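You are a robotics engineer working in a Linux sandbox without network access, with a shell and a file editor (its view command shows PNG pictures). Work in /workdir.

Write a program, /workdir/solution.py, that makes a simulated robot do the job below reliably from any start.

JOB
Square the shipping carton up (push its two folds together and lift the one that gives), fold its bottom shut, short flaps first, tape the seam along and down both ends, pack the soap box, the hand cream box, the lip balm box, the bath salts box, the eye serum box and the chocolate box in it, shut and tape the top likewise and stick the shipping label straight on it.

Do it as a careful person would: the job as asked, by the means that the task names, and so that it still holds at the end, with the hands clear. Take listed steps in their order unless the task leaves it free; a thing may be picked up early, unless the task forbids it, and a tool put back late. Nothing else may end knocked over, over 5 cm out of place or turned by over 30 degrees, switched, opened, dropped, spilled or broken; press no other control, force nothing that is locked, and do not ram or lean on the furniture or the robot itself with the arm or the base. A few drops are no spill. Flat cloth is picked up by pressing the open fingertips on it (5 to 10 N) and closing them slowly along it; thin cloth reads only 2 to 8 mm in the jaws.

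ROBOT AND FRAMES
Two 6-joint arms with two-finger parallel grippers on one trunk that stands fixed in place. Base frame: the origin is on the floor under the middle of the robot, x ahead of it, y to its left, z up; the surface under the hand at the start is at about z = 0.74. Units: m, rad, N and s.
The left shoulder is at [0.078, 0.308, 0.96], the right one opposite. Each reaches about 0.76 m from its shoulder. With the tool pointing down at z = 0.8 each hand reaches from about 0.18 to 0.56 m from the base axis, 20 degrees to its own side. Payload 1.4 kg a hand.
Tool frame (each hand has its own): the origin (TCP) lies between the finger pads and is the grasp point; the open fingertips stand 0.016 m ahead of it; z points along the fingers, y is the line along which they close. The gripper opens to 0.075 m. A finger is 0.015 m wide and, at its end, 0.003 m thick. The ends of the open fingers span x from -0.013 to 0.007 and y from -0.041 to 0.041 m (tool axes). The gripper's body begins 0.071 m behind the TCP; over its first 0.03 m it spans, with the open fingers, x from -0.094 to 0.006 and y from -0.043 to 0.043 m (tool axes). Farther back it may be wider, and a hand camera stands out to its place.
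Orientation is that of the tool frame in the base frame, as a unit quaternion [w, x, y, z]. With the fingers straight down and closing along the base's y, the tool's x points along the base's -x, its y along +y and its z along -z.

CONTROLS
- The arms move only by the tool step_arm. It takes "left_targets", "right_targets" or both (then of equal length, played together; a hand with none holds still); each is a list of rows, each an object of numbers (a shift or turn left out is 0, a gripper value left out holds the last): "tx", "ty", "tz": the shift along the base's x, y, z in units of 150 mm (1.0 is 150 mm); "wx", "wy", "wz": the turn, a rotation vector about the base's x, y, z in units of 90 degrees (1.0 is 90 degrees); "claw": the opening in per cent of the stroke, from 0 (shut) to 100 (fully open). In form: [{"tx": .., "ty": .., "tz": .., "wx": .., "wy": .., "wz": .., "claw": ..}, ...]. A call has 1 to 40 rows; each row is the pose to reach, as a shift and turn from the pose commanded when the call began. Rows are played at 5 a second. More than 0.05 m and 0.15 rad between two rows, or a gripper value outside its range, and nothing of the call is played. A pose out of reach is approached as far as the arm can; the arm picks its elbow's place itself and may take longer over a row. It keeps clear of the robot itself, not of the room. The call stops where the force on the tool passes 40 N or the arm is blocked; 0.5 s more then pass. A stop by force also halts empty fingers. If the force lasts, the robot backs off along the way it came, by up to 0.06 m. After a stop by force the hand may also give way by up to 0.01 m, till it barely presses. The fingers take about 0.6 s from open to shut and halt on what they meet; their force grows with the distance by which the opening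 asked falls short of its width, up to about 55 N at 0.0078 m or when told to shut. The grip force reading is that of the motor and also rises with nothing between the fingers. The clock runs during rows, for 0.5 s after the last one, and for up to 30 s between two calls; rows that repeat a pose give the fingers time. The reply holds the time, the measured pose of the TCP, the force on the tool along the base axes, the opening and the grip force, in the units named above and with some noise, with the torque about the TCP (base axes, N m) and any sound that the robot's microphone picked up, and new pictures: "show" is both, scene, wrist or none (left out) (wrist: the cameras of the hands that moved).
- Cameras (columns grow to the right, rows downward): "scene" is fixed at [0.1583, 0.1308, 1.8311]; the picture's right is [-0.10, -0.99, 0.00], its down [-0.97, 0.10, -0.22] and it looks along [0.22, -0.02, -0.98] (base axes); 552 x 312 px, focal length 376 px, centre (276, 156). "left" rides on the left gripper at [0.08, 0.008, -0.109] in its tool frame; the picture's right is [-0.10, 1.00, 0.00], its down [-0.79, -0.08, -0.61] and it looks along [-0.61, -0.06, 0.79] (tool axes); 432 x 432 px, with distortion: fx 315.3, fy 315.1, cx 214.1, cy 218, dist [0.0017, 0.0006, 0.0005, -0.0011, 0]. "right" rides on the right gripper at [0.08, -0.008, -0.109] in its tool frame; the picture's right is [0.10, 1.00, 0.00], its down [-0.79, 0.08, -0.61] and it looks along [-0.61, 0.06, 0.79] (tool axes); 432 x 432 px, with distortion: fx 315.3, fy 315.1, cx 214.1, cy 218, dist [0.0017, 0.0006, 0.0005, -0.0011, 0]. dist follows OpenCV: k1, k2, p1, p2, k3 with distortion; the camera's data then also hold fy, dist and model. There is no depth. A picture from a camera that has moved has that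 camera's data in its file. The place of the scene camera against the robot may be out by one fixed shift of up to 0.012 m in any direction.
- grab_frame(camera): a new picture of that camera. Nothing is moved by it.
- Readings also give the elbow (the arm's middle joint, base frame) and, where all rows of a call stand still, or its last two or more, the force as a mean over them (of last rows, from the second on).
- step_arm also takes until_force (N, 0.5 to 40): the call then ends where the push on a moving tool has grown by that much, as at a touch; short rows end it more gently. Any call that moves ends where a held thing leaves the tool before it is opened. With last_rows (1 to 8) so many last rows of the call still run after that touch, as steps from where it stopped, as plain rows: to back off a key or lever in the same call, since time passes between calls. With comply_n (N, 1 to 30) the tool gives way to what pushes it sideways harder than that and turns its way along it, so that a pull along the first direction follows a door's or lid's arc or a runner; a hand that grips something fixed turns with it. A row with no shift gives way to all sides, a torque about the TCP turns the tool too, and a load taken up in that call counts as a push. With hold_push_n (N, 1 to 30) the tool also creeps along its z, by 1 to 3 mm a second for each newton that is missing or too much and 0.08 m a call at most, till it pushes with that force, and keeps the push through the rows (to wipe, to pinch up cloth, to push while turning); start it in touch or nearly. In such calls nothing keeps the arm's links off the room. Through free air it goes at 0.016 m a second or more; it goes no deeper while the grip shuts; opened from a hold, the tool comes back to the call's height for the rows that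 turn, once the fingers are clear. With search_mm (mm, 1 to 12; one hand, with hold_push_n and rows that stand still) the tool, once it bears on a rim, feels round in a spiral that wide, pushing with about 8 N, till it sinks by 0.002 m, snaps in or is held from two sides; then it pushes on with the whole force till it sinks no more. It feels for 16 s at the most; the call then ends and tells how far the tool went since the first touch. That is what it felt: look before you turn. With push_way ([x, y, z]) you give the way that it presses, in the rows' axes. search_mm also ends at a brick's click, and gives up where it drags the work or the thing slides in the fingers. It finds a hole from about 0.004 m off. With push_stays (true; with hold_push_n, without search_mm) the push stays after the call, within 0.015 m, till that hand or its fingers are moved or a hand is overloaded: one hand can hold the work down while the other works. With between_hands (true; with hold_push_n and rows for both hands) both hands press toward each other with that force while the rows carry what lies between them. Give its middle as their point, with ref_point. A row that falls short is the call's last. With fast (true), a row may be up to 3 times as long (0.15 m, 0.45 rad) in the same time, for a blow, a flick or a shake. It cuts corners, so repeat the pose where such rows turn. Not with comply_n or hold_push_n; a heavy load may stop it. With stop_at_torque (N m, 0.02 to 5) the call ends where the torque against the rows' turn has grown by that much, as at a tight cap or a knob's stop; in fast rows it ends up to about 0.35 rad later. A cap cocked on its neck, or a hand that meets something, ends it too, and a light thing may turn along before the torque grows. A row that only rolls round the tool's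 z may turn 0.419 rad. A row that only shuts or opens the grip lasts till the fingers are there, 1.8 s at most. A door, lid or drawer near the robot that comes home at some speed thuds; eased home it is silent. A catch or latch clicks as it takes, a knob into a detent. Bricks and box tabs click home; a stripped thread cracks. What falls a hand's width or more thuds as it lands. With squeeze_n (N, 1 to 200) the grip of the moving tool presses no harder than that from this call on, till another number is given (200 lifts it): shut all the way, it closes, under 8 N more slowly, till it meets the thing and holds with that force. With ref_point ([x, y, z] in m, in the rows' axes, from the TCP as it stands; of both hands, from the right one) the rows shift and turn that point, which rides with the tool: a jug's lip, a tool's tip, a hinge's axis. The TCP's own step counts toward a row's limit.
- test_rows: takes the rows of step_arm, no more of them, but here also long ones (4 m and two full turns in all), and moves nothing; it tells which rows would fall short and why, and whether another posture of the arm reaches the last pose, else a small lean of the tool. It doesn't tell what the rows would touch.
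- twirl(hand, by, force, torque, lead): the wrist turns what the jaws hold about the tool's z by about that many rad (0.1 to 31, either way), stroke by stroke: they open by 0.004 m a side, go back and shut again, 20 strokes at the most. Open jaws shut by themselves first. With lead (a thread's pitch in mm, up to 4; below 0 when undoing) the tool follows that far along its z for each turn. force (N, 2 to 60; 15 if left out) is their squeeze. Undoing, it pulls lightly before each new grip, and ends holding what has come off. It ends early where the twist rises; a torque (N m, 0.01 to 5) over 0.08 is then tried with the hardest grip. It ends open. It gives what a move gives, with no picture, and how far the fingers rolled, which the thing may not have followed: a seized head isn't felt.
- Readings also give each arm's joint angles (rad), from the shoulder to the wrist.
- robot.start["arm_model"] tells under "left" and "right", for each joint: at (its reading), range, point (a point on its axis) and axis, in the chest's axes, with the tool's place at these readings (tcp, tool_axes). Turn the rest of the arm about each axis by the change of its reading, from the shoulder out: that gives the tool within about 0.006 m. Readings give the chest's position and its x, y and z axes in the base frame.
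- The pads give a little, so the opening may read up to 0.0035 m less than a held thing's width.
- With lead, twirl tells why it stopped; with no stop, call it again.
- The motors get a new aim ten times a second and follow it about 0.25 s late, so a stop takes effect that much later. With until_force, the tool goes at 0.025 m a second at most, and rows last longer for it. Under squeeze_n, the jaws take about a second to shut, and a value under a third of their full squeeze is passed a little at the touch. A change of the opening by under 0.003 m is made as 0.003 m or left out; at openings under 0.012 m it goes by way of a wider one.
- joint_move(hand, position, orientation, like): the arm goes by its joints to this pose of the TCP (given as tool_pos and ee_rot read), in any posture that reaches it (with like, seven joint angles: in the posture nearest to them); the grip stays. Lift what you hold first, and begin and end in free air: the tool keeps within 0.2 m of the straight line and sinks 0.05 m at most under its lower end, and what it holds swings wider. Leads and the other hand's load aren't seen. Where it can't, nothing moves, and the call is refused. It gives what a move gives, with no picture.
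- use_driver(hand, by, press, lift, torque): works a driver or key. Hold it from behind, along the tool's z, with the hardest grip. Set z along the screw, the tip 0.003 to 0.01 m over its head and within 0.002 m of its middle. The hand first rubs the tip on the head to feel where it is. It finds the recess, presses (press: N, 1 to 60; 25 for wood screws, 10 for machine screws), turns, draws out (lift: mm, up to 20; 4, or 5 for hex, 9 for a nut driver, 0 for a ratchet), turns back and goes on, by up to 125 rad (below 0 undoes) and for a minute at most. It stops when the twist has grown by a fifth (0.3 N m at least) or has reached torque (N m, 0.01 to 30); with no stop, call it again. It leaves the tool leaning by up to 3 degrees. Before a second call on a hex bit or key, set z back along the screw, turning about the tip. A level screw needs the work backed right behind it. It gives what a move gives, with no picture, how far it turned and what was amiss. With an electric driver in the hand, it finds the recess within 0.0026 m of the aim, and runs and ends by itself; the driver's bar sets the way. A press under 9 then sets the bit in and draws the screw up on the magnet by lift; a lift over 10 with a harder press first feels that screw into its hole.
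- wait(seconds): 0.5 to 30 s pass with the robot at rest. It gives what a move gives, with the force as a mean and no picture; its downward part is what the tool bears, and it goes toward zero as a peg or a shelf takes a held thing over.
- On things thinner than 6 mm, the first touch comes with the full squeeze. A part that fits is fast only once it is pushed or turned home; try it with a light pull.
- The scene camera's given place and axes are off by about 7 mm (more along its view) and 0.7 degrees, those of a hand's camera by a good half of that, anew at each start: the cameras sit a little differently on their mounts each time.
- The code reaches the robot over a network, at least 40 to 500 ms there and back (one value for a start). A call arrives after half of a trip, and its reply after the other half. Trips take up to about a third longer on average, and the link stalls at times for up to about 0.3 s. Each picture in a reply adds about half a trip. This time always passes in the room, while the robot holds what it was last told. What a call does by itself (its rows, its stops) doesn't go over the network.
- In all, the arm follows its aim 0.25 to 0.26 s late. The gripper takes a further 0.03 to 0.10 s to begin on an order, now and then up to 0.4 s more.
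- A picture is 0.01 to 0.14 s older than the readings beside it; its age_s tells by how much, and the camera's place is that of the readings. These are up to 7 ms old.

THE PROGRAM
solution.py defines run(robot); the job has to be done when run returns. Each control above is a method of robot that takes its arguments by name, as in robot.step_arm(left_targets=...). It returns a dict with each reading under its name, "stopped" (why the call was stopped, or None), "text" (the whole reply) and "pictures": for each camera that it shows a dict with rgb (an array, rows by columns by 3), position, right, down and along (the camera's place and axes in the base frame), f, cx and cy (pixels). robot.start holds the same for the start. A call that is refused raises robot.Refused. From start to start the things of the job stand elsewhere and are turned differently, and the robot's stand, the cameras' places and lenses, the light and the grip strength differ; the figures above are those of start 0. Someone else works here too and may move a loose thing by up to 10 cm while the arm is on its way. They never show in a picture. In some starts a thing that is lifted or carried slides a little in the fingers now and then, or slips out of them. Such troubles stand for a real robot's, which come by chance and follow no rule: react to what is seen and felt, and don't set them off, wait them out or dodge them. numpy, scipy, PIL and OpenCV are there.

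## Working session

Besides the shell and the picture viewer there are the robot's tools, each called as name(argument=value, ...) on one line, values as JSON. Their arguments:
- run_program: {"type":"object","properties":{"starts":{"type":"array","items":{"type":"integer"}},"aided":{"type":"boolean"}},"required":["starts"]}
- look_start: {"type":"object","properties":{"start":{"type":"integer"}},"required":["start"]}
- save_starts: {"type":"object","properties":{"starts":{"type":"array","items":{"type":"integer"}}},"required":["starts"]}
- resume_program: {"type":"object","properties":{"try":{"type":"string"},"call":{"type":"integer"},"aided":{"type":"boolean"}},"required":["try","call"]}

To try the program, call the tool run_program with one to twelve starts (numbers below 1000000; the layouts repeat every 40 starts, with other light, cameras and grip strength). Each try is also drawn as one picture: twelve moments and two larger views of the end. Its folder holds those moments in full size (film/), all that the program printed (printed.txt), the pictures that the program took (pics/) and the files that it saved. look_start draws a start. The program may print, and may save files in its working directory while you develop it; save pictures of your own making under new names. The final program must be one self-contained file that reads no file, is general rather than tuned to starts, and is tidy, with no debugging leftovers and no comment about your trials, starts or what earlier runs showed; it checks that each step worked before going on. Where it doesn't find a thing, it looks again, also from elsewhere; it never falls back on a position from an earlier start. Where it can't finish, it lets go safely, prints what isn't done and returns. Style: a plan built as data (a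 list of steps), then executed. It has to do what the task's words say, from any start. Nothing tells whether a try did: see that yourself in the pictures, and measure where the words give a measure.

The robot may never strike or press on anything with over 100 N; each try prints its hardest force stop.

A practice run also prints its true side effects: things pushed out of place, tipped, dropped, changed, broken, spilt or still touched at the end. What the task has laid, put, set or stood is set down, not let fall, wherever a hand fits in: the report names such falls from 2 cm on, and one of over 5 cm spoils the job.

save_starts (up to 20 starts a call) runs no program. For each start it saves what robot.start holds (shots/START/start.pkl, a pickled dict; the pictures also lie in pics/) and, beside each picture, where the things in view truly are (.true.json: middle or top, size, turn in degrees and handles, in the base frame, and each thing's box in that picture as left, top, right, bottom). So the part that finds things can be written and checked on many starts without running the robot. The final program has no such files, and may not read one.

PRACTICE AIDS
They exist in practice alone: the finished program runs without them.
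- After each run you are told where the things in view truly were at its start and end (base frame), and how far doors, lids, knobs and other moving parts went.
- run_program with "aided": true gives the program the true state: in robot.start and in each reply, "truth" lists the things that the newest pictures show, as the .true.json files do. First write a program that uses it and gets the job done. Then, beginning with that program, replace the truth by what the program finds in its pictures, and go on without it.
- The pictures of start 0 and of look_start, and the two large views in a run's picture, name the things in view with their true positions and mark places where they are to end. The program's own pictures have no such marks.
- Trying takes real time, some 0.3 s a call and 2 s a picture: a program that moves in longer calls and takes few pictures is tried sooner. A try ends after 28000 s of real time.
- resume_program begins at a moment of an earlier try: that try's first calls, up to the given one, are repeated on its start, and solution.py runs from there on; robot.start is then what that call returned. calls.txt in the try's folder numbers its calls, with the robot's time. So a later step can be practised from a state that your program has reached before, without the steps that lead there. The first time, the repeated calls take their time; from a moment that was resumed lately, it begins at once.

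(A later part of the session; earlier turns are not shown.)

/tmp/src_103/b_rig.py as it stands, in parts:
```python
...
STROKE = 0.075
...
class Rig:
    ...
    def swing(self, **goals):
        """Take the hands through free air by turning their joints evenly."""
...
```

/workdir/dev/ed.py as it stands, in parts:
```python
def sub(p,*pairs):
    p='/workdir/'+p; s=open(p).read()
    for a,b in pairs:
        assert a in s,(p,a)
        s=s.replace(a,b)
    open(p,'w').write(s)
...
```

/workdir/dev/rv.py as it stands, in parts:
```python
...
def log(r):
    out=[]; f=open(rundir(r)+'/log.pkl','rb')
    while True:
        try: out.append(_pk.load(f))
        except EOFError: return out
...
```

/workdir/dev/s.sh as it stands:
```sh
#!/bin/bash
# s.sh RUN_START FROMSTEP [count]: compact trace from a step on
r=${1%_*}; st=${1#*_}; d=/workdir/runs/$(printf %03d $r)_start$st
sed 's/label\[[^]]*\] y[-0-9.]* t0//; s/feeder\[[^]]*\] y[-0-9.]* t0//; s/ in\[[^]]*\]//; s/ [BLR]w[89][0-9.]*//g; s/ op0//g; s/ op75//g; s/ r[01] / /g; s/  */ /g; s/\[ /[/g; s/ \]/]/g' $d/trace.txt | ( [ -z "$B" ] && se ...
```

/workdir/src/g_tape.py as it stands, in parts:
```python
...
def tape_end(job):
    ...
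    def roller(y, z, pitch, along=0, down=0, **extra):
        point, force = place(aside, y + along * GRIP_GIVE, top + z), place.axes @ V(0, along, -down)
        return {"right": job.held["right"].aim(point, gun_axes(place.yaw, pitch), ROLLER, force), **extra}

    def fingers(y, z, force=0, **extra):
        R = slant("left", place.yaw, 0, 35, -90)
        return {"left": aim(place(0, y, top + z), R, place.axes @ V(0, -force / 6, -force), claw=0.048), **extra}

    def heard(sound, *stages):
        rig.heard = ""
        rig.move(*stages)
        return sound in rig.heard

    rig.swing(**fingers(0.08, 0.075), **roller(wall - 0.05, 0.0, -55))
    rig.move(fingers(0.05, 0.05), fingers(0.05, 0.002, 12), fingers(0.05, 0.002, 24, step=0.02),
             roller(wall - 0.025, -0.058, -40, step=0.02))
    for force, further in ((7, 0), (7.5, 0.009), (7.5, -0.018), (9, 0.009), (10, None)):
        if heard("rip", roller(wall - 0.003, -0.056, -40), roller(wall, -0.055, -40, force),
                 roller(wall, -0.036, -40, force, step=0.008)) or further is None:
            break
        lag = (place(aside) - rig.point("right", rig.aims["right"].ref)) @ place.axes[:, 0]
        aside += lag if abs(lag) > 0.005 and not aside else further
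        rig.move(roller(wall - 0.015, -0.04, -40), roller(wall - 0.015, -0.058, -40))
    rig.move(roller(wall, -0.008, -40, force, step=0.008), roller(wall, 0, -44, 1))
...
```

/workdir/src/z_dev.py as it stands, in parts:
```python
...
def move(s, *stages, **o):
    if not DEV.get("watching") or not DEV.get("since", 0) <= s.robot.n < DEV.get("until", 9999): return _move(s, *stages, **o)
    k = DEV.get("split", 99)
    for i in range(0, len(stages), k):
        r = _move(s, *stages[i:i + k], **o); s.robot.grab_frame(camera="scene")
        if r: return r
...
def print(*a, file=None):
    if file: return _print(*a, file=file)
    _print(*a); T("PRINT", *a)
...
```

```bash
cd /workdir; cat dev/rv.py; cat dev/load.py | head -50; python3 - <<'EOF'
import pickle
f=open('runs/102_start82/log.pkl','rb'); L={}
while True:
    try: r=pickle.load(f); L[r['n']]=r
    except EOFError: break
for t in L[137]['truth']: print(t)
EOF
grep -n "" runs/102_start82/trace.txt | awk -F: '$1>200' | grep -E "fit|====|PRINT" | sed -n 1,40p | cut -c1-150
```

```text
"""views of a run, rebuilt offline with the calibrated arms of its state file"""
exec(open('/workdir/dev/load.py').read())
import pickle as _pk, io as _io, zlib as _zl, base64 as _b64
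class _U(_pk.Unpickler):
    def persistent_load(s,n): return None if n=='SPY' else globals()[n]
def rundir(r):
    a,_,st=str(r).partition('_'); return glob.glob(f'/workdir/runs/{int(a):03d}_start{st or "*"}')[0]
def state(r,k=None):
    d=rundir(r); fs=sorted(glob.glob(d+'/state_*.txt'),key=lambda f:int(f.split('_')[-1][:-4])); f=fs[-1] if k is None else f'{d}/state_{k}.txt'
    return _U(_io.BytesIO(_zl.decompress(_b64.b64decode(open(f).read().split()[2])))).load()[2]
def log(r):
    out=[]; f=open(rundir(r)+'/log.pkl','rb')
    while True:
        try: out.append(_pk.load(f))
        except EOFError: return out
def views(r,job=None):
    """dict n -> (view, rgb, truth)"""
    d=rundir(r); job=job or state(r); L=log(r); files=sorted(glob.glob(d+'/pics/*.png')); files=[f for f in files if not os.path.basename(f).startswith('000')]
    grabs=[]; rd={}
    for e in L:
        rd.update(e)
        if e['call']=='grab_frame': grabs.append(dict(rd))
    files=files[-len(grabs):]; out={}
    for f,e in zip(files,grabs):
        h=f[:-4].split('_')[-1]
        if h=='scene': continue
        pic=json.load(open(f[:-4]+'.json')); pic['rgb']=cv2.imread(f)[...,::-1].copy()
        w,x,y,z=e[h+'_ee_rot']; v=View(pic,job.rig.arms[h],np.delete(e[h+'_joint angles'],2),(V(*e[h+'_tool_pos']),Rotation.from_quat([x,y,z,w]).as_matrix())); v.rgb=pic['rgb']; v.truth=e.get('truth'); v.file=f; out[e['n']]=v
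    return out
import sys,pickle,glob,time,json,os
sys.path.insert(0,'/workdir/dev')
for _f in sorted(glob.glob('/workdir/src/[a-y]_*.py')): exec(compile(open(_f).read(),_f,'exec'))
np.set_printoptions(suppress=True,linewidth=200)
def overlay(view,rgb,solids,col=(255,0,255)):
    im=rgb.copy()
    for sh in solids:
        px=view.project(sh); S=outline(px,im.shape[:2],4)
        for u in between(px,S): cv2.circle(im,(int(round(u[0])),int(round(u[1]))),0,col,-1)
    return im
def sheet(ims,cols,path='/tmp/m.png',sc=1):
    ims=[cv2.resize(i,None,fx=sc,fy=sc,interpolation=cv2.INTER_AREA if sc<1 else cv2.INTER_CUBIC) for i in ims]; ims+=[ims[0]*0]*(-len(ims)%cols)
    cv2.imwrite(path,np.vstack([np.hstack(ims[i:i+cols]) for i in range(0,len(ims),cols)])[...,::-1])
def layouts():
    L=pickle.load(open('/workdir/dev/lay.pkl','rb'))
    return {n:{k:(Place(*v) if k!='boxes' else {a:Place(*b) for a,b in v.items()}) for k,v in d.items()} for n,d in L.items()}
{'name': 'shipping carton', 'centre': [0.332, 0.024, 0.864], 'size': [0.22, 0.096, 0.004], 'yaw': -80.0, 'tilt': 90, 'foot_top_z': [0.816, 0.912]}
{'name': 'soap box', 'centre': [0.265, 0.262, 0.754], 'size': [0.052, 0.028, 0.078], 'yaw': -66.0, 'tilt': 90, 'foot_top_z': [0.74, 0.768]}
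{'name': 'hand cream box', 'centre': [0.277, 0.342, 0.755], 'size': [0.04, 0.03, 0.095], 'yaw': -94.0, 'tilt': 90, 'foot_top_z': [0.74, 0.77]}
{'name': 'eye serum box', 'centre': [0.554, 0.255, 0.756], 'size': [0.032, 0.032, 0.085], 'yaw': -100.0, 'tilt': 90, 'foot_top_z': [0.74, 0.772]}
{'name': 'shipping label', 'centre': [0.424, -0.462, 0.815], 'size': [0.076, 0.114, 0.0], 'yaw': -96.0, 'tilt': 0, 'foot_top_z': [0.814, 0.816]}
{'name': 'blue tape gun', 'centre': [0.466, -0.273, 1.089], 'size': [0.307, 0.125, 0.058], 'yaw': 106.0, 'tilt': 90, 'foot_top_z': [0.93, 1.247], 'handles': [[0.465, -0.264, 1.184]]}
{'name': 'shipping carton front bottom flap', 'centre': [0.357, 0.029, 0.941], 'handles': [[0.37, 0.067, 0.963]], 'moves': 'turns', 'axis': [-0.18, 0.98, 0.0], 'pivot': [0.332, 0.024, 0.912], 'now': 41.8, 'shut_open': [90.0, 0.0]}
{'name': 'shipping carton right bottom flap', 'centre': [0.419, -0.032, 0.909], 'handles': [[0.389, -0.008, 0.91]], 'moves': 'turns', 'axis': [-0.98, -0.22, 0.0], 'pivot': [0.427, -0.069, 0.908], 'now': 88.5, 'shut_open': [90.0, 0.0]}
{'name': 'shipping carton back bottom flap', 'centre': [0.454, 0.053, 0.938], 'handles': [[0.439, 0.014, 0.958]], 'moves': 'turns', 'axis': [0.18, -0.98, 0.0], 'pivot': [0.482, 0.058, 0.912], 'now': 47.5, 'shut_open': [90.0, 0.0]}
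{'name': 'shipping carton right wall', 'centre': [0.427, -0.069, 0.864], 'moves': 'turns', 'axis': [0.0, 0.0, 1.0], 'pivot': [0.353, -0.084, 0.864], 'now': 92.4, 'shut_open': [90.0, 0.0]}
{'name': 'shipping carton left bottom flap', 'centre': [0.396, 0.114, 0.909], 'handles': [[0.426, 0.09, 0.91]], 'moves': 'turns', 'axis': [0.98, 0.22, 0.0], 'pivot': [0.387, 0.151, 0.908], 'now': 88.6, 'shut_open': [90.0, 0.0]}
{'name': 'shipping carton back wall', 'centre': [0.482, 0.058, 0.864], 'moves': 'turns', 'axis': [0.0, 0.0, 1.0], 'pivot': [0.5, -0.051, 0.864], 'now': 87.6, 'shut_open': [90.0, 0.0]}
{'name': 'shipping carton left wall', 'centre': [0.387, 0.151, 0.864], 'moves': 'turns', 'axis': [0.0, 0.0, 1.0], 'pivot': [0.461, 0.165, 0.864], 'now': 92.4, 'shut_open': [90.0, 0.0]}
{'name': 'shipping carton right top flap', 'centre': [0.427, -0.069, 0.782], 'handles': [[0.427, -0.069, 0.752]], 'moves': 'turns', 'axis': [0.98, 0.22, 0.0], 'pivot': [0.427, -0.069, 0.82], 'now': -0.0, 'shut_open': [90.0, 0.0]}
{'name': 'shipping carton front top flap', 'centre': [0.332, 0.024, 0.778], 'handles': [[0.331, 0.024, 0.748]], 'moves': 'turns', 'axis': [0.18, -0.98, 0.0], 'pivot': [0.332, 0.024, 0.816], 'now': -0.6, 'shut_open': [90.0, 0.0]}
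{'name': 'label feeder', 'centre': [0.45, -0.465, 0.777], 'size': [0.12, 0.118, 0.075], 'yaw': -96.0, 'tilt': 0, 'foot_top_z': [0.74, 0.815]}
213:    fit [ 0.393  0.038 16.002 -2.287 89.584 89.886 88.905 89.587] share 0.83 n 280
214:    fit [ 0.393  0.038 16.062 -2.28  89.281 89.896 88.97  40.313] share 0.93 n 322
215:    fit [ 0.393  0.038 15.973 -2.25  84.415 89.585 54.151 89.639] share 0.89 n 328
216:    fit [ 0.393  0.038 16.046 -2.293 83.336 89.589 54.183 40.415] share 0.98 n 372
217:PRINT tape the bottom from one end: the tape does not hold the flaps shut
218:==== None withdraw
225:    fit [ 0.393  0.038 16.717 -2.39  83.261 89.023 52.679 39.302] share 0.97 n 365
226:==== 8 set the carton right
229:    fit [-0.003  0.     0.802] share 0.71 n 55
238:    fit [ 0.407  0.044 14.878 -0.677 78.388 88.384 51.776 40.601] share 0.97 n 357
239:    fit [ 0.407  0.044 14.871 -0.676 78.365 88.384 51.764 40.621] share 0.97 n 358
240:==== 9 tape the bottom from one end
243:    fit [-0.005  0.001  0.823] share 0.71 n 56
271:    fit [ 0.395  0.036 17.558 -3.069 90.    89.959 88.302 87.321] share 0.87 n 304
272:    fit [ 0.395  0.036 17.573 -3.092 83.805 89.85  88.263 40.07 ] share 0.94 n 355
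273:    fit [ 0.395  0.036 17.595 -3.068 83.208 89.603 54.185 87.293] share 0.91 n 348
274:    fit [ 0.395  0.036 17.604 -3.088 83.343 89.491 54.212 40.091] share 0.98 n 396
275:PRINT tape the bottom from one end: the tape does not hold the flaps shut
276:==== None withdraw
283:    fit [ 0.395  0.037 17.859 -3.248 82.63  88.989 53.644 39.704] share 0.98 n 369
284:==== 8 set the carton right
285:==== 9 tape the bottom from one end
288:    fit [-0.003 -0.001  1.229] share 0.71 n 56
313:    fit [ 0.381  0.027 19.403 -2.779 89.067 90.027 87.902 89.692] share 0.85 n 295
314:    fit [ 0.381  0.027 19.434 -2.735 89.161 90.037 87.771 51.757] share 0.95 n 344
315:    fit [ 0.381  0.027 19.339 -2.842 84.536 89.807 52.609 89.795] share 0.88 n 355
316:    fit [ 0.381  0.027 19.471 -2.843 84.44  89.799 52.692 51.632] share 0.98 n 401
317:PRINT tape the bottom from one end: the tape does not hold the flaps shut
318:==== None withdraw
325:    fit [ 0.381  0.028 19.934 -3.108 82.813 89.231 52.398 50.792] share 0.97 n 373
326:==== 8 set the carton right
329:    fit [-0.004 -0.001  3.362] share 0.69 n 54
338:    fit [ 0.411  0.045 11.865  0.321 79.657 88.768 49.728 46.582] share 0.98 n 356
339:    fit [ 0.411  0.045 11.866  0.316 79.59  88.768 49.726 46.568] share 0.98 n 357
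340:==== 9 tape the bottom from one end
343:    fit [-0.004 -0.002  3.417] share 0.70 n 55
366:    fit [ 0.414  0.025 14.222 -0.787 90.    89.366 90.988 90.574] share 0.93 n 337
367:    fit [ 0.414  0.025 14.178 -0.649 90.    89.694 90.281 54.464] share 0.91 n 335
368:    fit [ 0.414  0.025 14.244 -0.676 90.    89.823 65.001 90.664] share 0.89 n 323
369:    fit [ 0.414  0.025 14.222 -0.547 90.    89.953 65.032 54.635] share 0.86 n 309
```

```bash
cd /workdir; B=1 W=200 dev/s.sh 102_82 7 22; echo ......; B=1 W=200 dev/s.sh 102_82 9 75 75 | grep -vE "left t=|GRASP"
```

```text
==== 7 fold the long bottom flaps
[91] t=220 | l [0.48 0.229 1.013] e[-2 1 0] F[1 -0 -0] | r [0.355 -0.15 1.018] e[-0 0 0] F[-0 1 0] 
[92] t=224 | l [0.478 0.055 0.96] e[-1 2 -1] F[10 0 3] | r [0.37 0.025 0.961] e[2 -3 -0] F[-6 -2 3] 
[93] t=226 | l [0.477 0.054 0.96] e[-2 1 -2] F[6 2 2] | r [0.38 0.028 0.953] e[3 -2 -2] F[-6 0 2] 
[94] t=228 | l [0.486 0.057 0.963] e[3 2 1] F[-2 0 -0] | r [0.386 0.031 0.916] e[-6 -2 -2] F[-1 -1 11] 
[96] t=235 | l [0.492 0.057 0.965] e[5 2 2] r2 F[-0 1 -1] | r [0.386 0.034 0.942] e[-1 2 1] F[1 1 2] 
[97] t=236 | l [0.515 0.062 0.964] e[-1 -0 1] F[-4 0 -1] | r [0.359 0.024 0.969] e[3 -1 -1] F[-1 -1 -1] 
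[98] t=241 | l [0.5 0.036 0.989] e[1 0 -1] F[3 -1 -1] | r [0.334 0.019 0.889] e[-3 -1 -2] F[-3 -2 0] 
[99] t=247 | l [0.428 0.04 0.911] e[-10 8 -7] r3 F[-4 3 14] | r [0.344 0.02 0.896] e[6 0 5] r2 F[0 -1 0] 
[101] t=255 | l [0.458 0.031 0.975] e[-2 2 -1] F[-2 2 0] | r [0.318 0.015 0.919] e[-1 -1 -2] F[-0 -1 -1] 
[102] t=257 | l [0.518 0.159 1.052] e[-1 -2 0] F[-2 0 -1] | r [0.308 0.012 0.987] e[-0 -1 -4] F[-1 -0 -2] 
[103] t=263 | l [0.275 0.155 1.107] e[1 -1 1] F[2 1 0] | r [0.27 -0.08 1.1] e[-0 1 -3] F[1 1 0] 
[104] left t=263 C[0.35, 0.021, 0.864] y-63 t90 Bb52.4 Fb51.9 Lb88.8 Rb88.9
[105] right t=263 C[0.35, 0.021, 0.864] y-63 t90 Bb52.4 Fb51.9 Lb88.8 Rb88.9
==== 8 set the carton right
[106] t=266 | l [0.181 0.229 1.061] e[1 -1 1] F[1 -1 0] 
[107] t=272 | r [0.339 -0.268 0.969] e[1 -0 2] F[1 1 1] 
[108] right t=272 C[0.35, 0.021, 0.864] y-63 t90 gun[0.433, -0.286, 0.769] y-3.0 t0 Bb52.4 Fb51.9 Lb88.8 Rb88.9
[109] t=275 | r [0.339 -0.298 0.895] e[0 -1 1] F[2 0 -0] op60 
[110] t=277 | r [0.362 -0.3 0.769] e[1 -1 3] F[0 2 1] op60 
[111] t=278 | r [0.36 -0.299 0.766] e[1 -0 2] F[-1 1 -0] op60 
[112] t=279 | r [0.36 -0.299 0.765] e[0 -1 1] F[-0 -0 1] op22 
......
[197] t=500 | l [0.353 0.192 1.078] e[-0 0 -0] F[1 -1 -0] 
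PRINT tape the bottom from one end: the tape does not hold the flaps shut
==== None withdraw
[200] t=503 | l [0.349 0.208 1.111] e[-1 -2 -3] r7 F[-0 0 0] GIVE8 | r [0.469 -0.271 1.227] e[-2 2 3] F[-1 -0 -7] op22 
[201] t=506 | l [0.181 0.23 1.061] e[1 0 1] F[1 -0 2] | r [0.461 -0.233 0.951] e[1 1 1] F[2 -1 -3] op22 
[202] t=509 | l [0.246 0.157 1.102] e[0 1 0] F[2 -0 2] 
[204] t=512 | l [0.343 0.185 1.079] e[-1 -0 0] F[2 -0 0] 
==== 8 set the carton right
==== 9 tape the bottom from one end
[206] t=516 | l [0.353 -0.093 1.188] e[2 -1 -3] F[0 1 -1] 
[208] t=520 | l [0.37 0.112 0.99] e[-0 -1 0] F[0 -1 2] op48 | r [0.45 -0.132 0.917] e[2 -1 2] F[0 0 -3] op22 
[209] t=524 | l [0.377 0.091 0.91] e[-2 7 -6] r2 F[0 4 23] op47 | r [0.443 -0.107 0.858] e[2 -0 1] F[0 -1 -2] op22 
[210] NOTE ['heard: rip']
[210] t=526 | r [0.432 -0.08 0.874] e[0 -3 -4] F[2 -7 -6] op22 
[211] NOTE ['heard: rip']
[211] t=528 | r [0.431 -0.081 0.915] e[-2 1 1] F[-1 -1 -6] op22 
[212] t=531 | r [0.431 -0.079 0.947] e[-2 1 -1] F[0 -1 -3] op22 
[213] t=534 | r [0.415 -0.058 0.924] e[7 -53 -3] r8 F[2 -4 6] op22 
[214] t=536 | r [0.413 -0.01 0.947] e[3 1 4] F[-1 -2 -6] op22 
[215] t=539 | r [0.412 0.003 0.924] e[-4 5 -3] F[1 -4 6] op22 
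[216] t=541 | r [0.42 -0.007 0.946] e[2 2 3] F[-1 -2 -5] op22 
[217] t=544 | r [0.399 -0.004 0.924] e[-2 3 -2] F[0 -0 9] op22 
[218] t=546 | r [0.4 -0.01 0.933] e[-2 3 -9] F[-0 -2 -6] op22 
[219] t=550 | r [0.405 -0.002 0.924] e[-3 3 -2] F[0 -4 8] op22 
[220] t=554 | l [0.305 0.313 0.973] e[-1 -0 -2] F[-1 -2 -2] op48 
[221] NOTE ['heard: snap']
[221] t=557 | r [0.355 0.174 0.935] e[2 7 7] F[1 2 -2] op22 
[222] t=560 | r [0.431 -0.055 1] e[5 3 6] F[-0 0 -4] op22 
[223] t=562 | r [0.46 -0.233 0.95] e[-0 -0 -0] F[1 1 -2] op22 
[224] t=566 | l [0.246 0.156 1.101] e[-0 -0 -1] F[1 0 2] 
[226] t=569 | l [0.343 0.186 1.079] e[-1 -0 0] F[-4 1 -2] 
PRINT tape the bottom from one end: the tape does not hold the flaps shut
==== None withdraw
[229] t=573 | l [0.341 0.204 1.113] e[1 -1 -2] r8 F[1 -0 1] GIVE8 | r [0.468 -0.28 1.226] e[-1 1 3] F[-2 0 -8] op22 
[230] t=575 | l [0.179 0.231 1.061] e[-0 1 2] F[0 0 1] | r [0.459 -0.242 0.95] e[-1 1 0] F[1 0 -3] op22 
[231] t=579 | l [0.23 0.151 1.099] e[-0 1 0] F[-0 1 -0] 
[233] t=582 | l [0.329 0.177 1.08] e[-0 1 0] F[-2 -0 -2] 
==== 8 set the carton right
[235] t=587 | l [0.352 -0.101 1.188] e[3 0 -1] F[2 -3 2] 
[237] t=594 | l [0.324 0.189 0.956] e[1 0 0] F[1 0 1] | r [0.44 -0.132 0.958] e[1 0 2] F[-1 -2 -4] op22 
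[238] t=599 | l [0.37 0.18 0.952] e[-2 -1 -4] F[2 -0 -1] | r [0.452 -0.109 0.954] e[1 1 -2] r2 F[4 3 -4] op22 
[239] t=604 | r [0.462 -0.243 0.953] e[2 -0 3] F[2 0 -2] op22 
[240] t=609 | l [0.266 0.152 1.102] e[-0 -1 -3] F[1 1 -2] 
[242] t=612 | l [0.359 0.183 1.079] e[0 -1 0] F[-3 -1 -3] 
==== 9 tape the bottom from one end
[244] t=616 | l [0.352 -0.103 1.189] e[2 -1 -2] F[1 -2 2] 
[246] t=621 | l [0.394 0.122 0.99] e[-0 -2 0] F[-2 1 -2] op48 | r [0.449 -0.127 0.918] e[2 -0 3] F[-1 0 -3] op22 
[247] t=625 | l [0.394 0.097 0.908] e[-6 3 -8] r2 F[-1 1 21] op48 | r [0.443 -0.102 0.857] e[2 -0 0] F[0 1 -3] op22 
[248] NOTE ['heard: rip']
[248] t=627 | r [0.435 -0.075 0.874] e[-1 -3 -4] F[2 -8 -5] op22 
[249] NOTE ['heard: rip']
[249] t=628 | r [0.432 -0.072 0.917] e[-5 5 2] F[3 0 -5] op22 
[250] t=631 | r [0.435 -0.074 0.948] e[-0 -0 0] F[-2 -3 -7] op22 
[251] NOTE ['heard: rip, rip']
[251] t=634 | r [0.416 0.014 0.924] e[-3 11 -3] r2 F[-2 -3 4] op22 
[252] t=638 | l [0.35 0.329 0.974] e[-1 -1 -0] F[-2 -1 -1] op48 
[253] NOTE ['heard: rip, rip']
[253] t=642 | r [0.384 0.182 0.928] e[1 2 -0] F[0 1 -4] op22 
[254] t=643 | r [0.382 0.181 0.904] e[-0 -1 -2] F[0 3 -4] op22 
[255] NOTE ['heard: snap']
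```

```bash
cd /workdir; B=1 W=200 dev/s.sh 102_82 8 34 8; ls runs/102_start82/film | head -30; python3 - <<'EOF'
import pickle
f=open('runs/102_start82/log.pkl','rb'); L={}
while True:
    try: r=pickle.load(f); L[r['n']]=r
    except EOFError: break
for n in range(113,138):
    print(n,L[n]['call'],round(L[n]['t']),[(t['name'].split()[2][0],t['now']) for t in L[n].get('truth') or [] if 'bottom flap' in t['name']])
EOF
```

```text
[112] t=279 | r [0.36 -0.299 0.765] e[0 -1 1] F[-0 -0 1] op22 
[113] t=281 | r [0.358 -0.299 0.804] e[-2 0 -2] F[1 0 -5] op22 
[114] t=283 | r [0.349 -0.208 0.867] e[-1 -1 1] F[2 -0 -5] op22 
[115] t=286 | r [0.346 -0.208 0.766] e[-5 -1 0] F[-3 -0 0] op22 
[116] t=287 | r [0.347 -0.208 0.767] e[-4 -1 1] F[-0 0 1] op60 
[117] t=289 | r [0.332 -0.193 0.891] e[-1 -1 -3] F[-0 0 -1] op60 
[118] t=292 | r [0.323 -0.189 0.962] e[-1 -0 -1] F[-1 -1 -0] 
[119] right t=292 C[0.35, 0.021, 0.864] y-63 t90 gun[0.412, -0.245, 0.769] y-40.0 t0 Bb52.4 Fb51.9 Lb88.8 Rb88.9
[120] t=297 | r [0.338 -0.204 0.893] e[-0 -1 -1] F[0 1 0] op60 
[121] t=299 | r [0.355 -0.217 0.768] e[0 0 2] F[-0 0 0] op60 
[122] t=300 | r [0.356 -0.217 0.766] e[1 0 3] F[0 1 0] op60 
[123] t=301 | r [0.356 -0.216 0.765] e[1 1 1] F[0 0 1] op22 
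[124] t=303 | r [0.354 -0.218 0.804] e[-1 -1 -2] F[-0 0 -5] op22 
[125] t=305 | r [0.355 -0.219 1.025] e[0 -2 -1] F[-2 -1 -5] op22 
[126] t=310 | r [0.462 -0.216 0.952] e[2 -1 2] F[0 1 -2] op22 
[127] t=315 | l [0.351 -0.07 1.188] e[1 3 2] F[0 -1 0] 
[128] left t=315 C[0.35, 0.021, 0.864] y-63 t90 gun[0.468, -0.273, 1.086] y94.0 t91 Bb52.4 Fb51.9 Lb88.8 Rb88.9
 GRASP right [3.1 0.4 0.9] true [63. -15. 8.] seen [63. -18. 9.]
[129] t=322 | l [0.345 0.208 0.955] e[2 0 -1] F[0 0 1] | r [0.501 -0.097 0.96] e[2 -0 4] r3 F[-3 -3 -5] op22 
[130] t=327 | l [0.372 0.181 0.952] e[-1 -1 -4] F[1 -1 -1] | r [0.451 -0.109 0.953] e[0 1 -3] F[2 2 -3] op22 
[131] t=333 | r [0.461 -0.216 0.952] e[1 -1 2] F[2 0 -5] op22 
[132] t=338 | l [0.266 0.153 1.102] e[0 0 -3] F[0 -1 1] 
[133] left t=338 C[0.332, 0.024, 0.864] y-80 t90 gun[0.467, -0.273, 1.089] y106.0 t90 Bb47.5 Fb41.8 Lb88.6 Rb88.5
[134] t=340 | l [0.358 0.182 1.079] e[-1 -1 0] F[-0 -1 0] 
[135] left t=340 C[0.332, 0.024, 0.864] y-80 t90 gun[0.466, -0.273, 1.089] y106.0 t90 Bb47.5 Fb41.8 Lb88.6 Rb88.5
==== 9 tape the bottom from one end
[136] t=345 | l [0.352 -0.073 1.189] e[2 1 -1] F[1 -4 2] 
[137] left t=345 C[0.332, 0.024, 0.864] y-80 t90 gun[0.466, -0.273, 1.089] y106.0 t90 Bb47.5 Fb41.8 Lb88.6 Rb88.5
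 GRASP right [3. 1.7 0.8] true [64. -15. 8.] seen [63. -18. 7.]
[138] t=349 | l [0.392 0.121 0.991] e[0 -1 2] F[0 -1 1] op48 | r [0.441 -0.13 0.916] e[0 -1 1] F[-0 -0 -3] op22 
[139] t=353 | l [0.392 0.097 0.909] e[-6 5 -7] r2 F[-1 2 22] op47 | r [0.436 -0.104 0.858] e[-0 1 1] F[-0 -0 -2] op22 
[140] NOTE ['heard: rip']
[140] t=355 | r [0.432 -0.078 0.875] e[3 -3 -4] F[3 -9 -7] op22 
[141] NOTE ['heard: rip']
00_0s.png
01_58s.png
02_97s.png
03_176s.png
04_263s.png
05_407s.png
06_569s.png
07_835s.png
08_981s.png
09_1210s.png
10_1421s.png
11_1681s.png
113 step_arm 281 [('l', 88.8), ('f', 51.9), ('r', 88.9), ('b', 52.4)]
114 step_arm 283 [('r', 88.9), ('f', 51.9), ('l', 88.8), ('b', 52.4)]
115 step_arm 286 [('r', 88.9), ('l', 88.8), ('f', 51.9)]
116 step_arm 287 [('r', 88.9), ('l', 88.8), ('f', 51.9)]
117 step_arm 289 [('r', 88.9), ('f', 51.9), ('l', 88.8), ('b', 52.4)]
118 step_arm 292 [('r', 88.9), ('f', 51.9), ('l', 88.8), ('b', 52.4)]Traceback (most recent call last):
  File "<stdin>", line 7, in <module>
KeyError: 't'
```

```bash
cd /workdir; python3 - <<'EOF'
import pickle
f=open('runs/102_start82/log.pkl','rb'); L={}
while True:
    try: r=pickle.load(f); L[r['n']]=r
    except EOFError: break
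for n in range(126,138):
    print(n,L[n]['call'],L[n].get('t'),sorted((t['name'].split()[2][0],t['now']) for t in L[n].get('truth') or [] if 'bottom flap' in t['name']))
EOF
grep -E "^\[1(0[45]|2[89])\]" -A3 runs/102_start82/trace.txt | grep fit | head
# all runs: flap rest angles at the start of taping
for d in runs/102_* runs/098_* runs/099_* runs/10[01]_*; do echo -n "$(basename $d): "; grep -E "^====|left t=" $d/trace.txt | awk '/^====/{s=$0; n=0; next} (s ~ /tape the (bottom|top) from one/ && n==0){n=1; b=(s ~ /bottom/)?"b":"t"; for(i=1;i<=NF;i++) if ($i ~ "^[BF]" b) printf "%s ", $i; printf "| "}'; echo; done
```

```text
126 step_arm 310.5 [('b', 52.4), ('f', 51.9), ('l', 88.8), ('r', 88.9)]
127 step_arm 314.7 [('b', 52.4), ('f', 51.9), ('l', 88.8), ('r', 88.9)]
128 grab_frame None [('b', 52.4), ('f', 51.9), ('l', 88.8), ('r', 88.9)]
129 step_arm 322.3 [('b', 52.4), ('f', 51.8), ('l', 88.7), ('r', 88.7)]
130 step_arm 327.1 [('b', 47.5), ('f', 41.8), ('l', 88.6), ('r', 88.5)]
131 step_arm 332.9 [('b', 47.5), ('f', 41.8), ('l', 88.6), ('r', 88.5)]
132 step_arm 337.7 [('b', 47.5), ('f', 41.8), ('l', 88.6), ('r', 88.5)]
133 grab_frame None [('b', 47.5), ('f', 41.8), ('l', 88.6), ('r', 88.5)]
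134 step_arm 340.4 [('b', 47.5), ('f', 41.8), ('l', 88.6), ('r', 88.5)]
135 grab_frame None [('b', 47.5), ('f', 41.8), ('l', 88.6), ('r', 88.5)]
136 step_arm 345.0 [('b', 47.5), ('f', 41.8), ('l', 88.6), ('r', 88.5)]
137 grab_frame None [('b', 47.5), ('f', 41.8), ('l', 88.6), ('r', 88.5)]
    fit [ 0.421  0.055 27.067 -2.247 84.507 78.897 51.922 50.618] share 0.79 n 293
    fit [ 0.423  0.052 27.091  0.205 87.021 77.075 52.002 14.429] share 0.67 n 272
    fit [ 0.421  0.055 26.755 -2.007 84.432 84.514  9.421 51.326] share 0.68 n 234
    fit [-0.003 -0.     0.924] share 0.71 n 55
102_start43: Bb45 Fb40.8 | Bb47.7 Fb42.2 | Bt52.2 Ft51.8 | 
102_start49: Bb52.3 Fb46.4 | Bt51.9 Ft51.9 | 
102_start51: Bb52.4 Fb51.8 | Bt52.3 Ft51.9 | 
102_start54: Bb47.2 Fb50.3 | 
102_start56: Bb49.4 Fb50.9 | Bt52.3 Ft52 | 
102_start60: Bb52.4 Fb51.7 | Bt52 | 
102_start64: Bb45.7 Fb41.1 | Bb48.2 Fb46.3 | 
102_start67: 
102_start76: Bb49.3 Fb50.1 | 
102_start77: Bb49.6 Fb45.7 | Bt52.3 Ft52 | 
102_start80: Bb49.7 Fb51.2 | Bt52.1 Ft52 | 
102_start82: Bb47.5 Fb41.8 | Bb51.6 Fb41.7 | Bb53.3 Fb41.3 | Bb49.5 Fb47.3 | Bt52.1 Ft52 | 
098_start41: Bb52.3 Fb50.9 | 
098_start45: Bb50.5 Fb52.1 | 
098_start46: Bb52.4 Fb52 | 
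098_start48: Bb48.3 Fb46.1 | 
098_start50: 
098_start52: Bb48.8 Fb46.8 | 
098_start55: Bb50.4 Fb50.9 | 
098_start57: Bb50.5 Fb48.7 | 
098_start63: Bb47.5 Fb44.2 | 
098_start66: 
099_start66: 
100_start66: 
101_start58: 
101_start66: 
101_start77: 
101_start84: 
```

```bash
cd /workdir; cat > /tmp/e3.py <<'EOF'
exec(open('/workdir/dev/ed.py').read())
sub('src/g_tape.py',('def fingers(y, z, force=0, **extra):','def fingers(y, z, force=0, gape=0.048, **extra):'),
('-force), claw=0.048), **extra}','-force), claw=gape), **extra}'),
('''    rig.swing(**fingers(0.08, 0.075), **roller(wall - 0.05, 0.0, -55))
    rig.move(fingers(0.05, 0.05), fingers(0.05, 0.002, 12), fingers(0.05, 0.002, 24, step=0.02),
''','''    rig.swing(**fingers(0.08, 0.08, 0, STROKE), **roller(wall - 0.05, 0.0, -55))
    rig.move(fingers(0.05, 0.055, 0, STROKE), fingers(0.05, 0.02, 5, STROKE, hold=1), fingers(0.05, 0.002, 12), fingers(0.05, 0.002, 24),
'''))
EOF
python3 /tmp/e3.py; B=1 W=200 dev/s.sh 102_43 10 60 | grep -vE "GRASP"
```

```text
==== 10 turn the carton round
[219] t=550 | l [0.353 -0.087 1.188] e[0 -1 -2] F[1 -1 1] 
[220] left t=550 C[0.321, 0.015, 0.864] y-75 t90 gun[0.473, -0.288, 1.092] y100.0 t90 Bb90.2 Fb90.3 Lb90 Rb90
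[221] t=558 | l [0.35 0.203 0.957] e[2 -0 1] F[2 1 0] | r [0.439 -0.127 0.959] e[-0 -1 3] F[-3 -3 -5] op22 
[222] t=563 | l [0.3 0.136 0.954] e[1 -1 -2] F[0 -1 -2] | r [0.522 -0.067 0.954] e[-3 1 -2] F[5 4 -3] op22 
[223] t=569 | r [0.461 -0.229 0.951] e[1 3 1] F[3 -1 -1] op22 
[224] t=575 | l [0.265 0.154 1.103] e[0 1 -1] F[-1 0 -2] 
[225] left t=575 C[0.364, -0.026, 0.864] y-41 t90 gun[0.474, -0.292, 1.09] y100.0 t90 Bb90.1 Fb90.2 Lb89.9 Rb90
[226] t=578 | l [0.359 0.184 1.081] e[-1 -0 1] F[-2 0 -1] 
[227] left t=578 C[0.364, -0.026, 0.864] y-41 t90 gun[0.474, -0.292, 1.089] y100.0 t90 Bb90.1 Fb90.2 Lb89.9 Rb90
[228] t=583 | l [0.356 -0.089 1.186] e[3 0 -2] F[0 -1 1] 
[229] left t=583 C[0.364, -0.026, 0.864] y-41 t90 gun[0.474, -0.292, 1.089] y100.0 t90 Bb90.1 Fb90.2 Lb89.9 Rb90
[230] t=591 | l [0.506 0.133 0.956] e[-0 0 0] F[2 0 1] | r [0.322 -0.071 0.958] e[-1 -0 2] r12 F[1 0 -3] op22 GIVE12 
[231] t=597 | l [0.326 0.112 0.954] e[1 -1 -2] F[-1 -1 -1] | r [0.5 -0.043 0.958] e[0 1 2] r2 F[4 5 -3] op22 GIVE10 
[232] t=603 | r [0.461 -0.239 0.953] e[1 -0 3] F[2 -0 -2] op22 
[233] t=610 | l [0.266 0.151 1.103] e[1 -2 -1] F[1 1 -2] 
[234] left t=610 C[0.479, -0.015, 0.864] y42 t90 gun[0.473, -0.299, 1.093] y105.0 t90 Bb90.1 Fb90.2 Lb89.9 Rb89.9
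[235] t=613 | l [0.36 0.184 1.08] e[-1 -1 1] F[-4 -1 -3] 
[236] left t=613 C[0.479, -0.015, 0.864] y42 t90 gun[0.473, -0.299, 1.092] y105.0 t90 Bb90.1 Fb90.2 Lb89.9 Rb89.9
[237] t=617 | l [0.351 -0.099 1.188] e[-1 -3 -2] F[0 -1 -0] 
[238] left t=617 C[0.479, -0.015, 0.864] y42 t90 gun[0.473, -0.299, 1.092] y105.0 t90 Bb90.1 Fb90.2 Lb89.9 Rb89.9
[239] t=625 | l [0.555 0.16 0.957] e[-0 -2 1] r5 F[-4 -1 -1] GIVE5 | r [0.299 -0.069 0.958] e[-0 -1 2] r14 F[-0 -1 -5] op22 GIVE13 
[240] t=631 | l [0.371 0.181 0.954] e[-1 -1 -2] F[-0 -0 -2] GIVE3 | r [0.452 -0.111 0.953] e[1 -1 -3] F[-2 -0 -5] op22 GIVE11 
[241] t=637 | r [0.461 -0.223 0.953] e[1 -1 3] F[0 -1 -4] op22 
[242] t=642 | l [0.265 0.15 1.101] e[-0 -3 -3] F[2 -1 2] 
[243] left t=642 C[0.519, 0.041, 0.864] y95 t90 gun[0.473, -0.284, 1.092] y104.0 t90 Bb90.1 Fb90.2 Lb89.9 Rb89.9
[244] t=645 | l [0.36 0.183 1.08] e[-1 -1 1] F[-2 -0 -2] 
[245] left t=645 C[0.519, 0.041, 0.864] y95 t90 gun[0.473, -0.284, 1.092] y104.0 t90 Bb90.1 Fb90.2 Lb89.9 Rb89.9
==== 11 tape the bottom from the other end
[246] t=650 | l [0.355 -0.083 1.188] e[2 -2 -2] F[-0 -1 -0] 
[247] left t=650 C[0.519, 0.041, 0.864] y95 t90 gun[0.473, -0.285, 1.092] y104.0 t90 Bb90.1 Fb90.2 Lb89.9 Rb89.9
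[248] t=654 | l [0.432 0.118 0.99] e[-1 -1 0] F[-2 0 -1] op48 | r [0.456 -0.137 0.917] e[1 -1 3] F[-0 0 -2] op22 
[249] t=658 | l [0.427 0.097 0.908] e[-9 8 -9] r3 F[-1 2 22] op48 | r [0.457 -0.113 0.857] e[4 -3 0] F[0 1 -2] op22 
[250] NOTE ['heard: rip']
[250] t=660 | r [0.447 -0.08 0.874] e[-4 -0 -4] F[1 -6 -5] op22 
[251] NOTE ['heard: rip']
[251] t=662 | r [0.45 -0.083 0.916] e[-1 2 2] F[0 -0 -6] op22 
[252] t=664 | r [0.45 -0.08 0.949] e[-1 2 2] F[-1 -3 -7] op22 
[253] NOTE ['heard: rip, rip']
[253] t=668 | r [0.441 0.006 0.923] e[-3 9 -4] r2 F[-2 -2 5] op22 
[254] t=672 | l [0.415 0.327 0.976] e[-0 -2 2] F[-3 -1 -2] op48 
[255] NOTE ['heard: rip, rip']
[255] t=675 | r [0.426 0.179 0.929] e[-2 2 1] F[1 3 -3] op22 
[256] NOTE ['heard: snap']
[256] t=676 | r [0.428 0.183 0.909] e[0 5 2] F[2 3 -3] op22 
[257] t=679 | r [0.451 -0.058 0.998] e[2 2 3] F[1 2 -2] op22 
[258] t=682 | r [0.458 -0.23 0.95] e[-2 0 0] F[1 0 -3] op22 
[259] t=685 | l [0.297 0.156 1.11] e[-0 1 2] F[2 -1 2] 
[260] left t=685 C[0.52, 0.039, 0.864] y95 t90 gun[0.47, -0.291, 1.088] y104.0 t90 Bb90.3 Fb90.3 Lb90 Rb90
[261] t=688 | l [0.386 0.186 1.08] e[1 -0 1] F[-3 0 -3] 
[262] left t=688 C[0.52, 0.039, 0.864] y95 t90 gun[0.47, -0.291, 1.088] y103.0 t90 Bb90.3 Fb90.3 Lb90 Rb90
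==== 12 lay the gun down and inspect the bottom tape
[263] t=691 | r [0.458 -0.23 0.949] e[-2 2 -1] F[-0 0 -5] op22 | l [0.184 0.227 1.067] e[-1 -2 2] F[0 0 2] 
[264] t=696 | r [0.432 -0.241 1.025] e[-1 1 1] F[-2 -0 -5] op22 
[265] t=700 | r [0.432 -0.241 0.767] e[-2 1 3] F[-0 0 -0] op22 
[266] t=702 | r [0.432 -0.242 0.768] e[-1 1 3] F[-0 -0 -0] op60 
```

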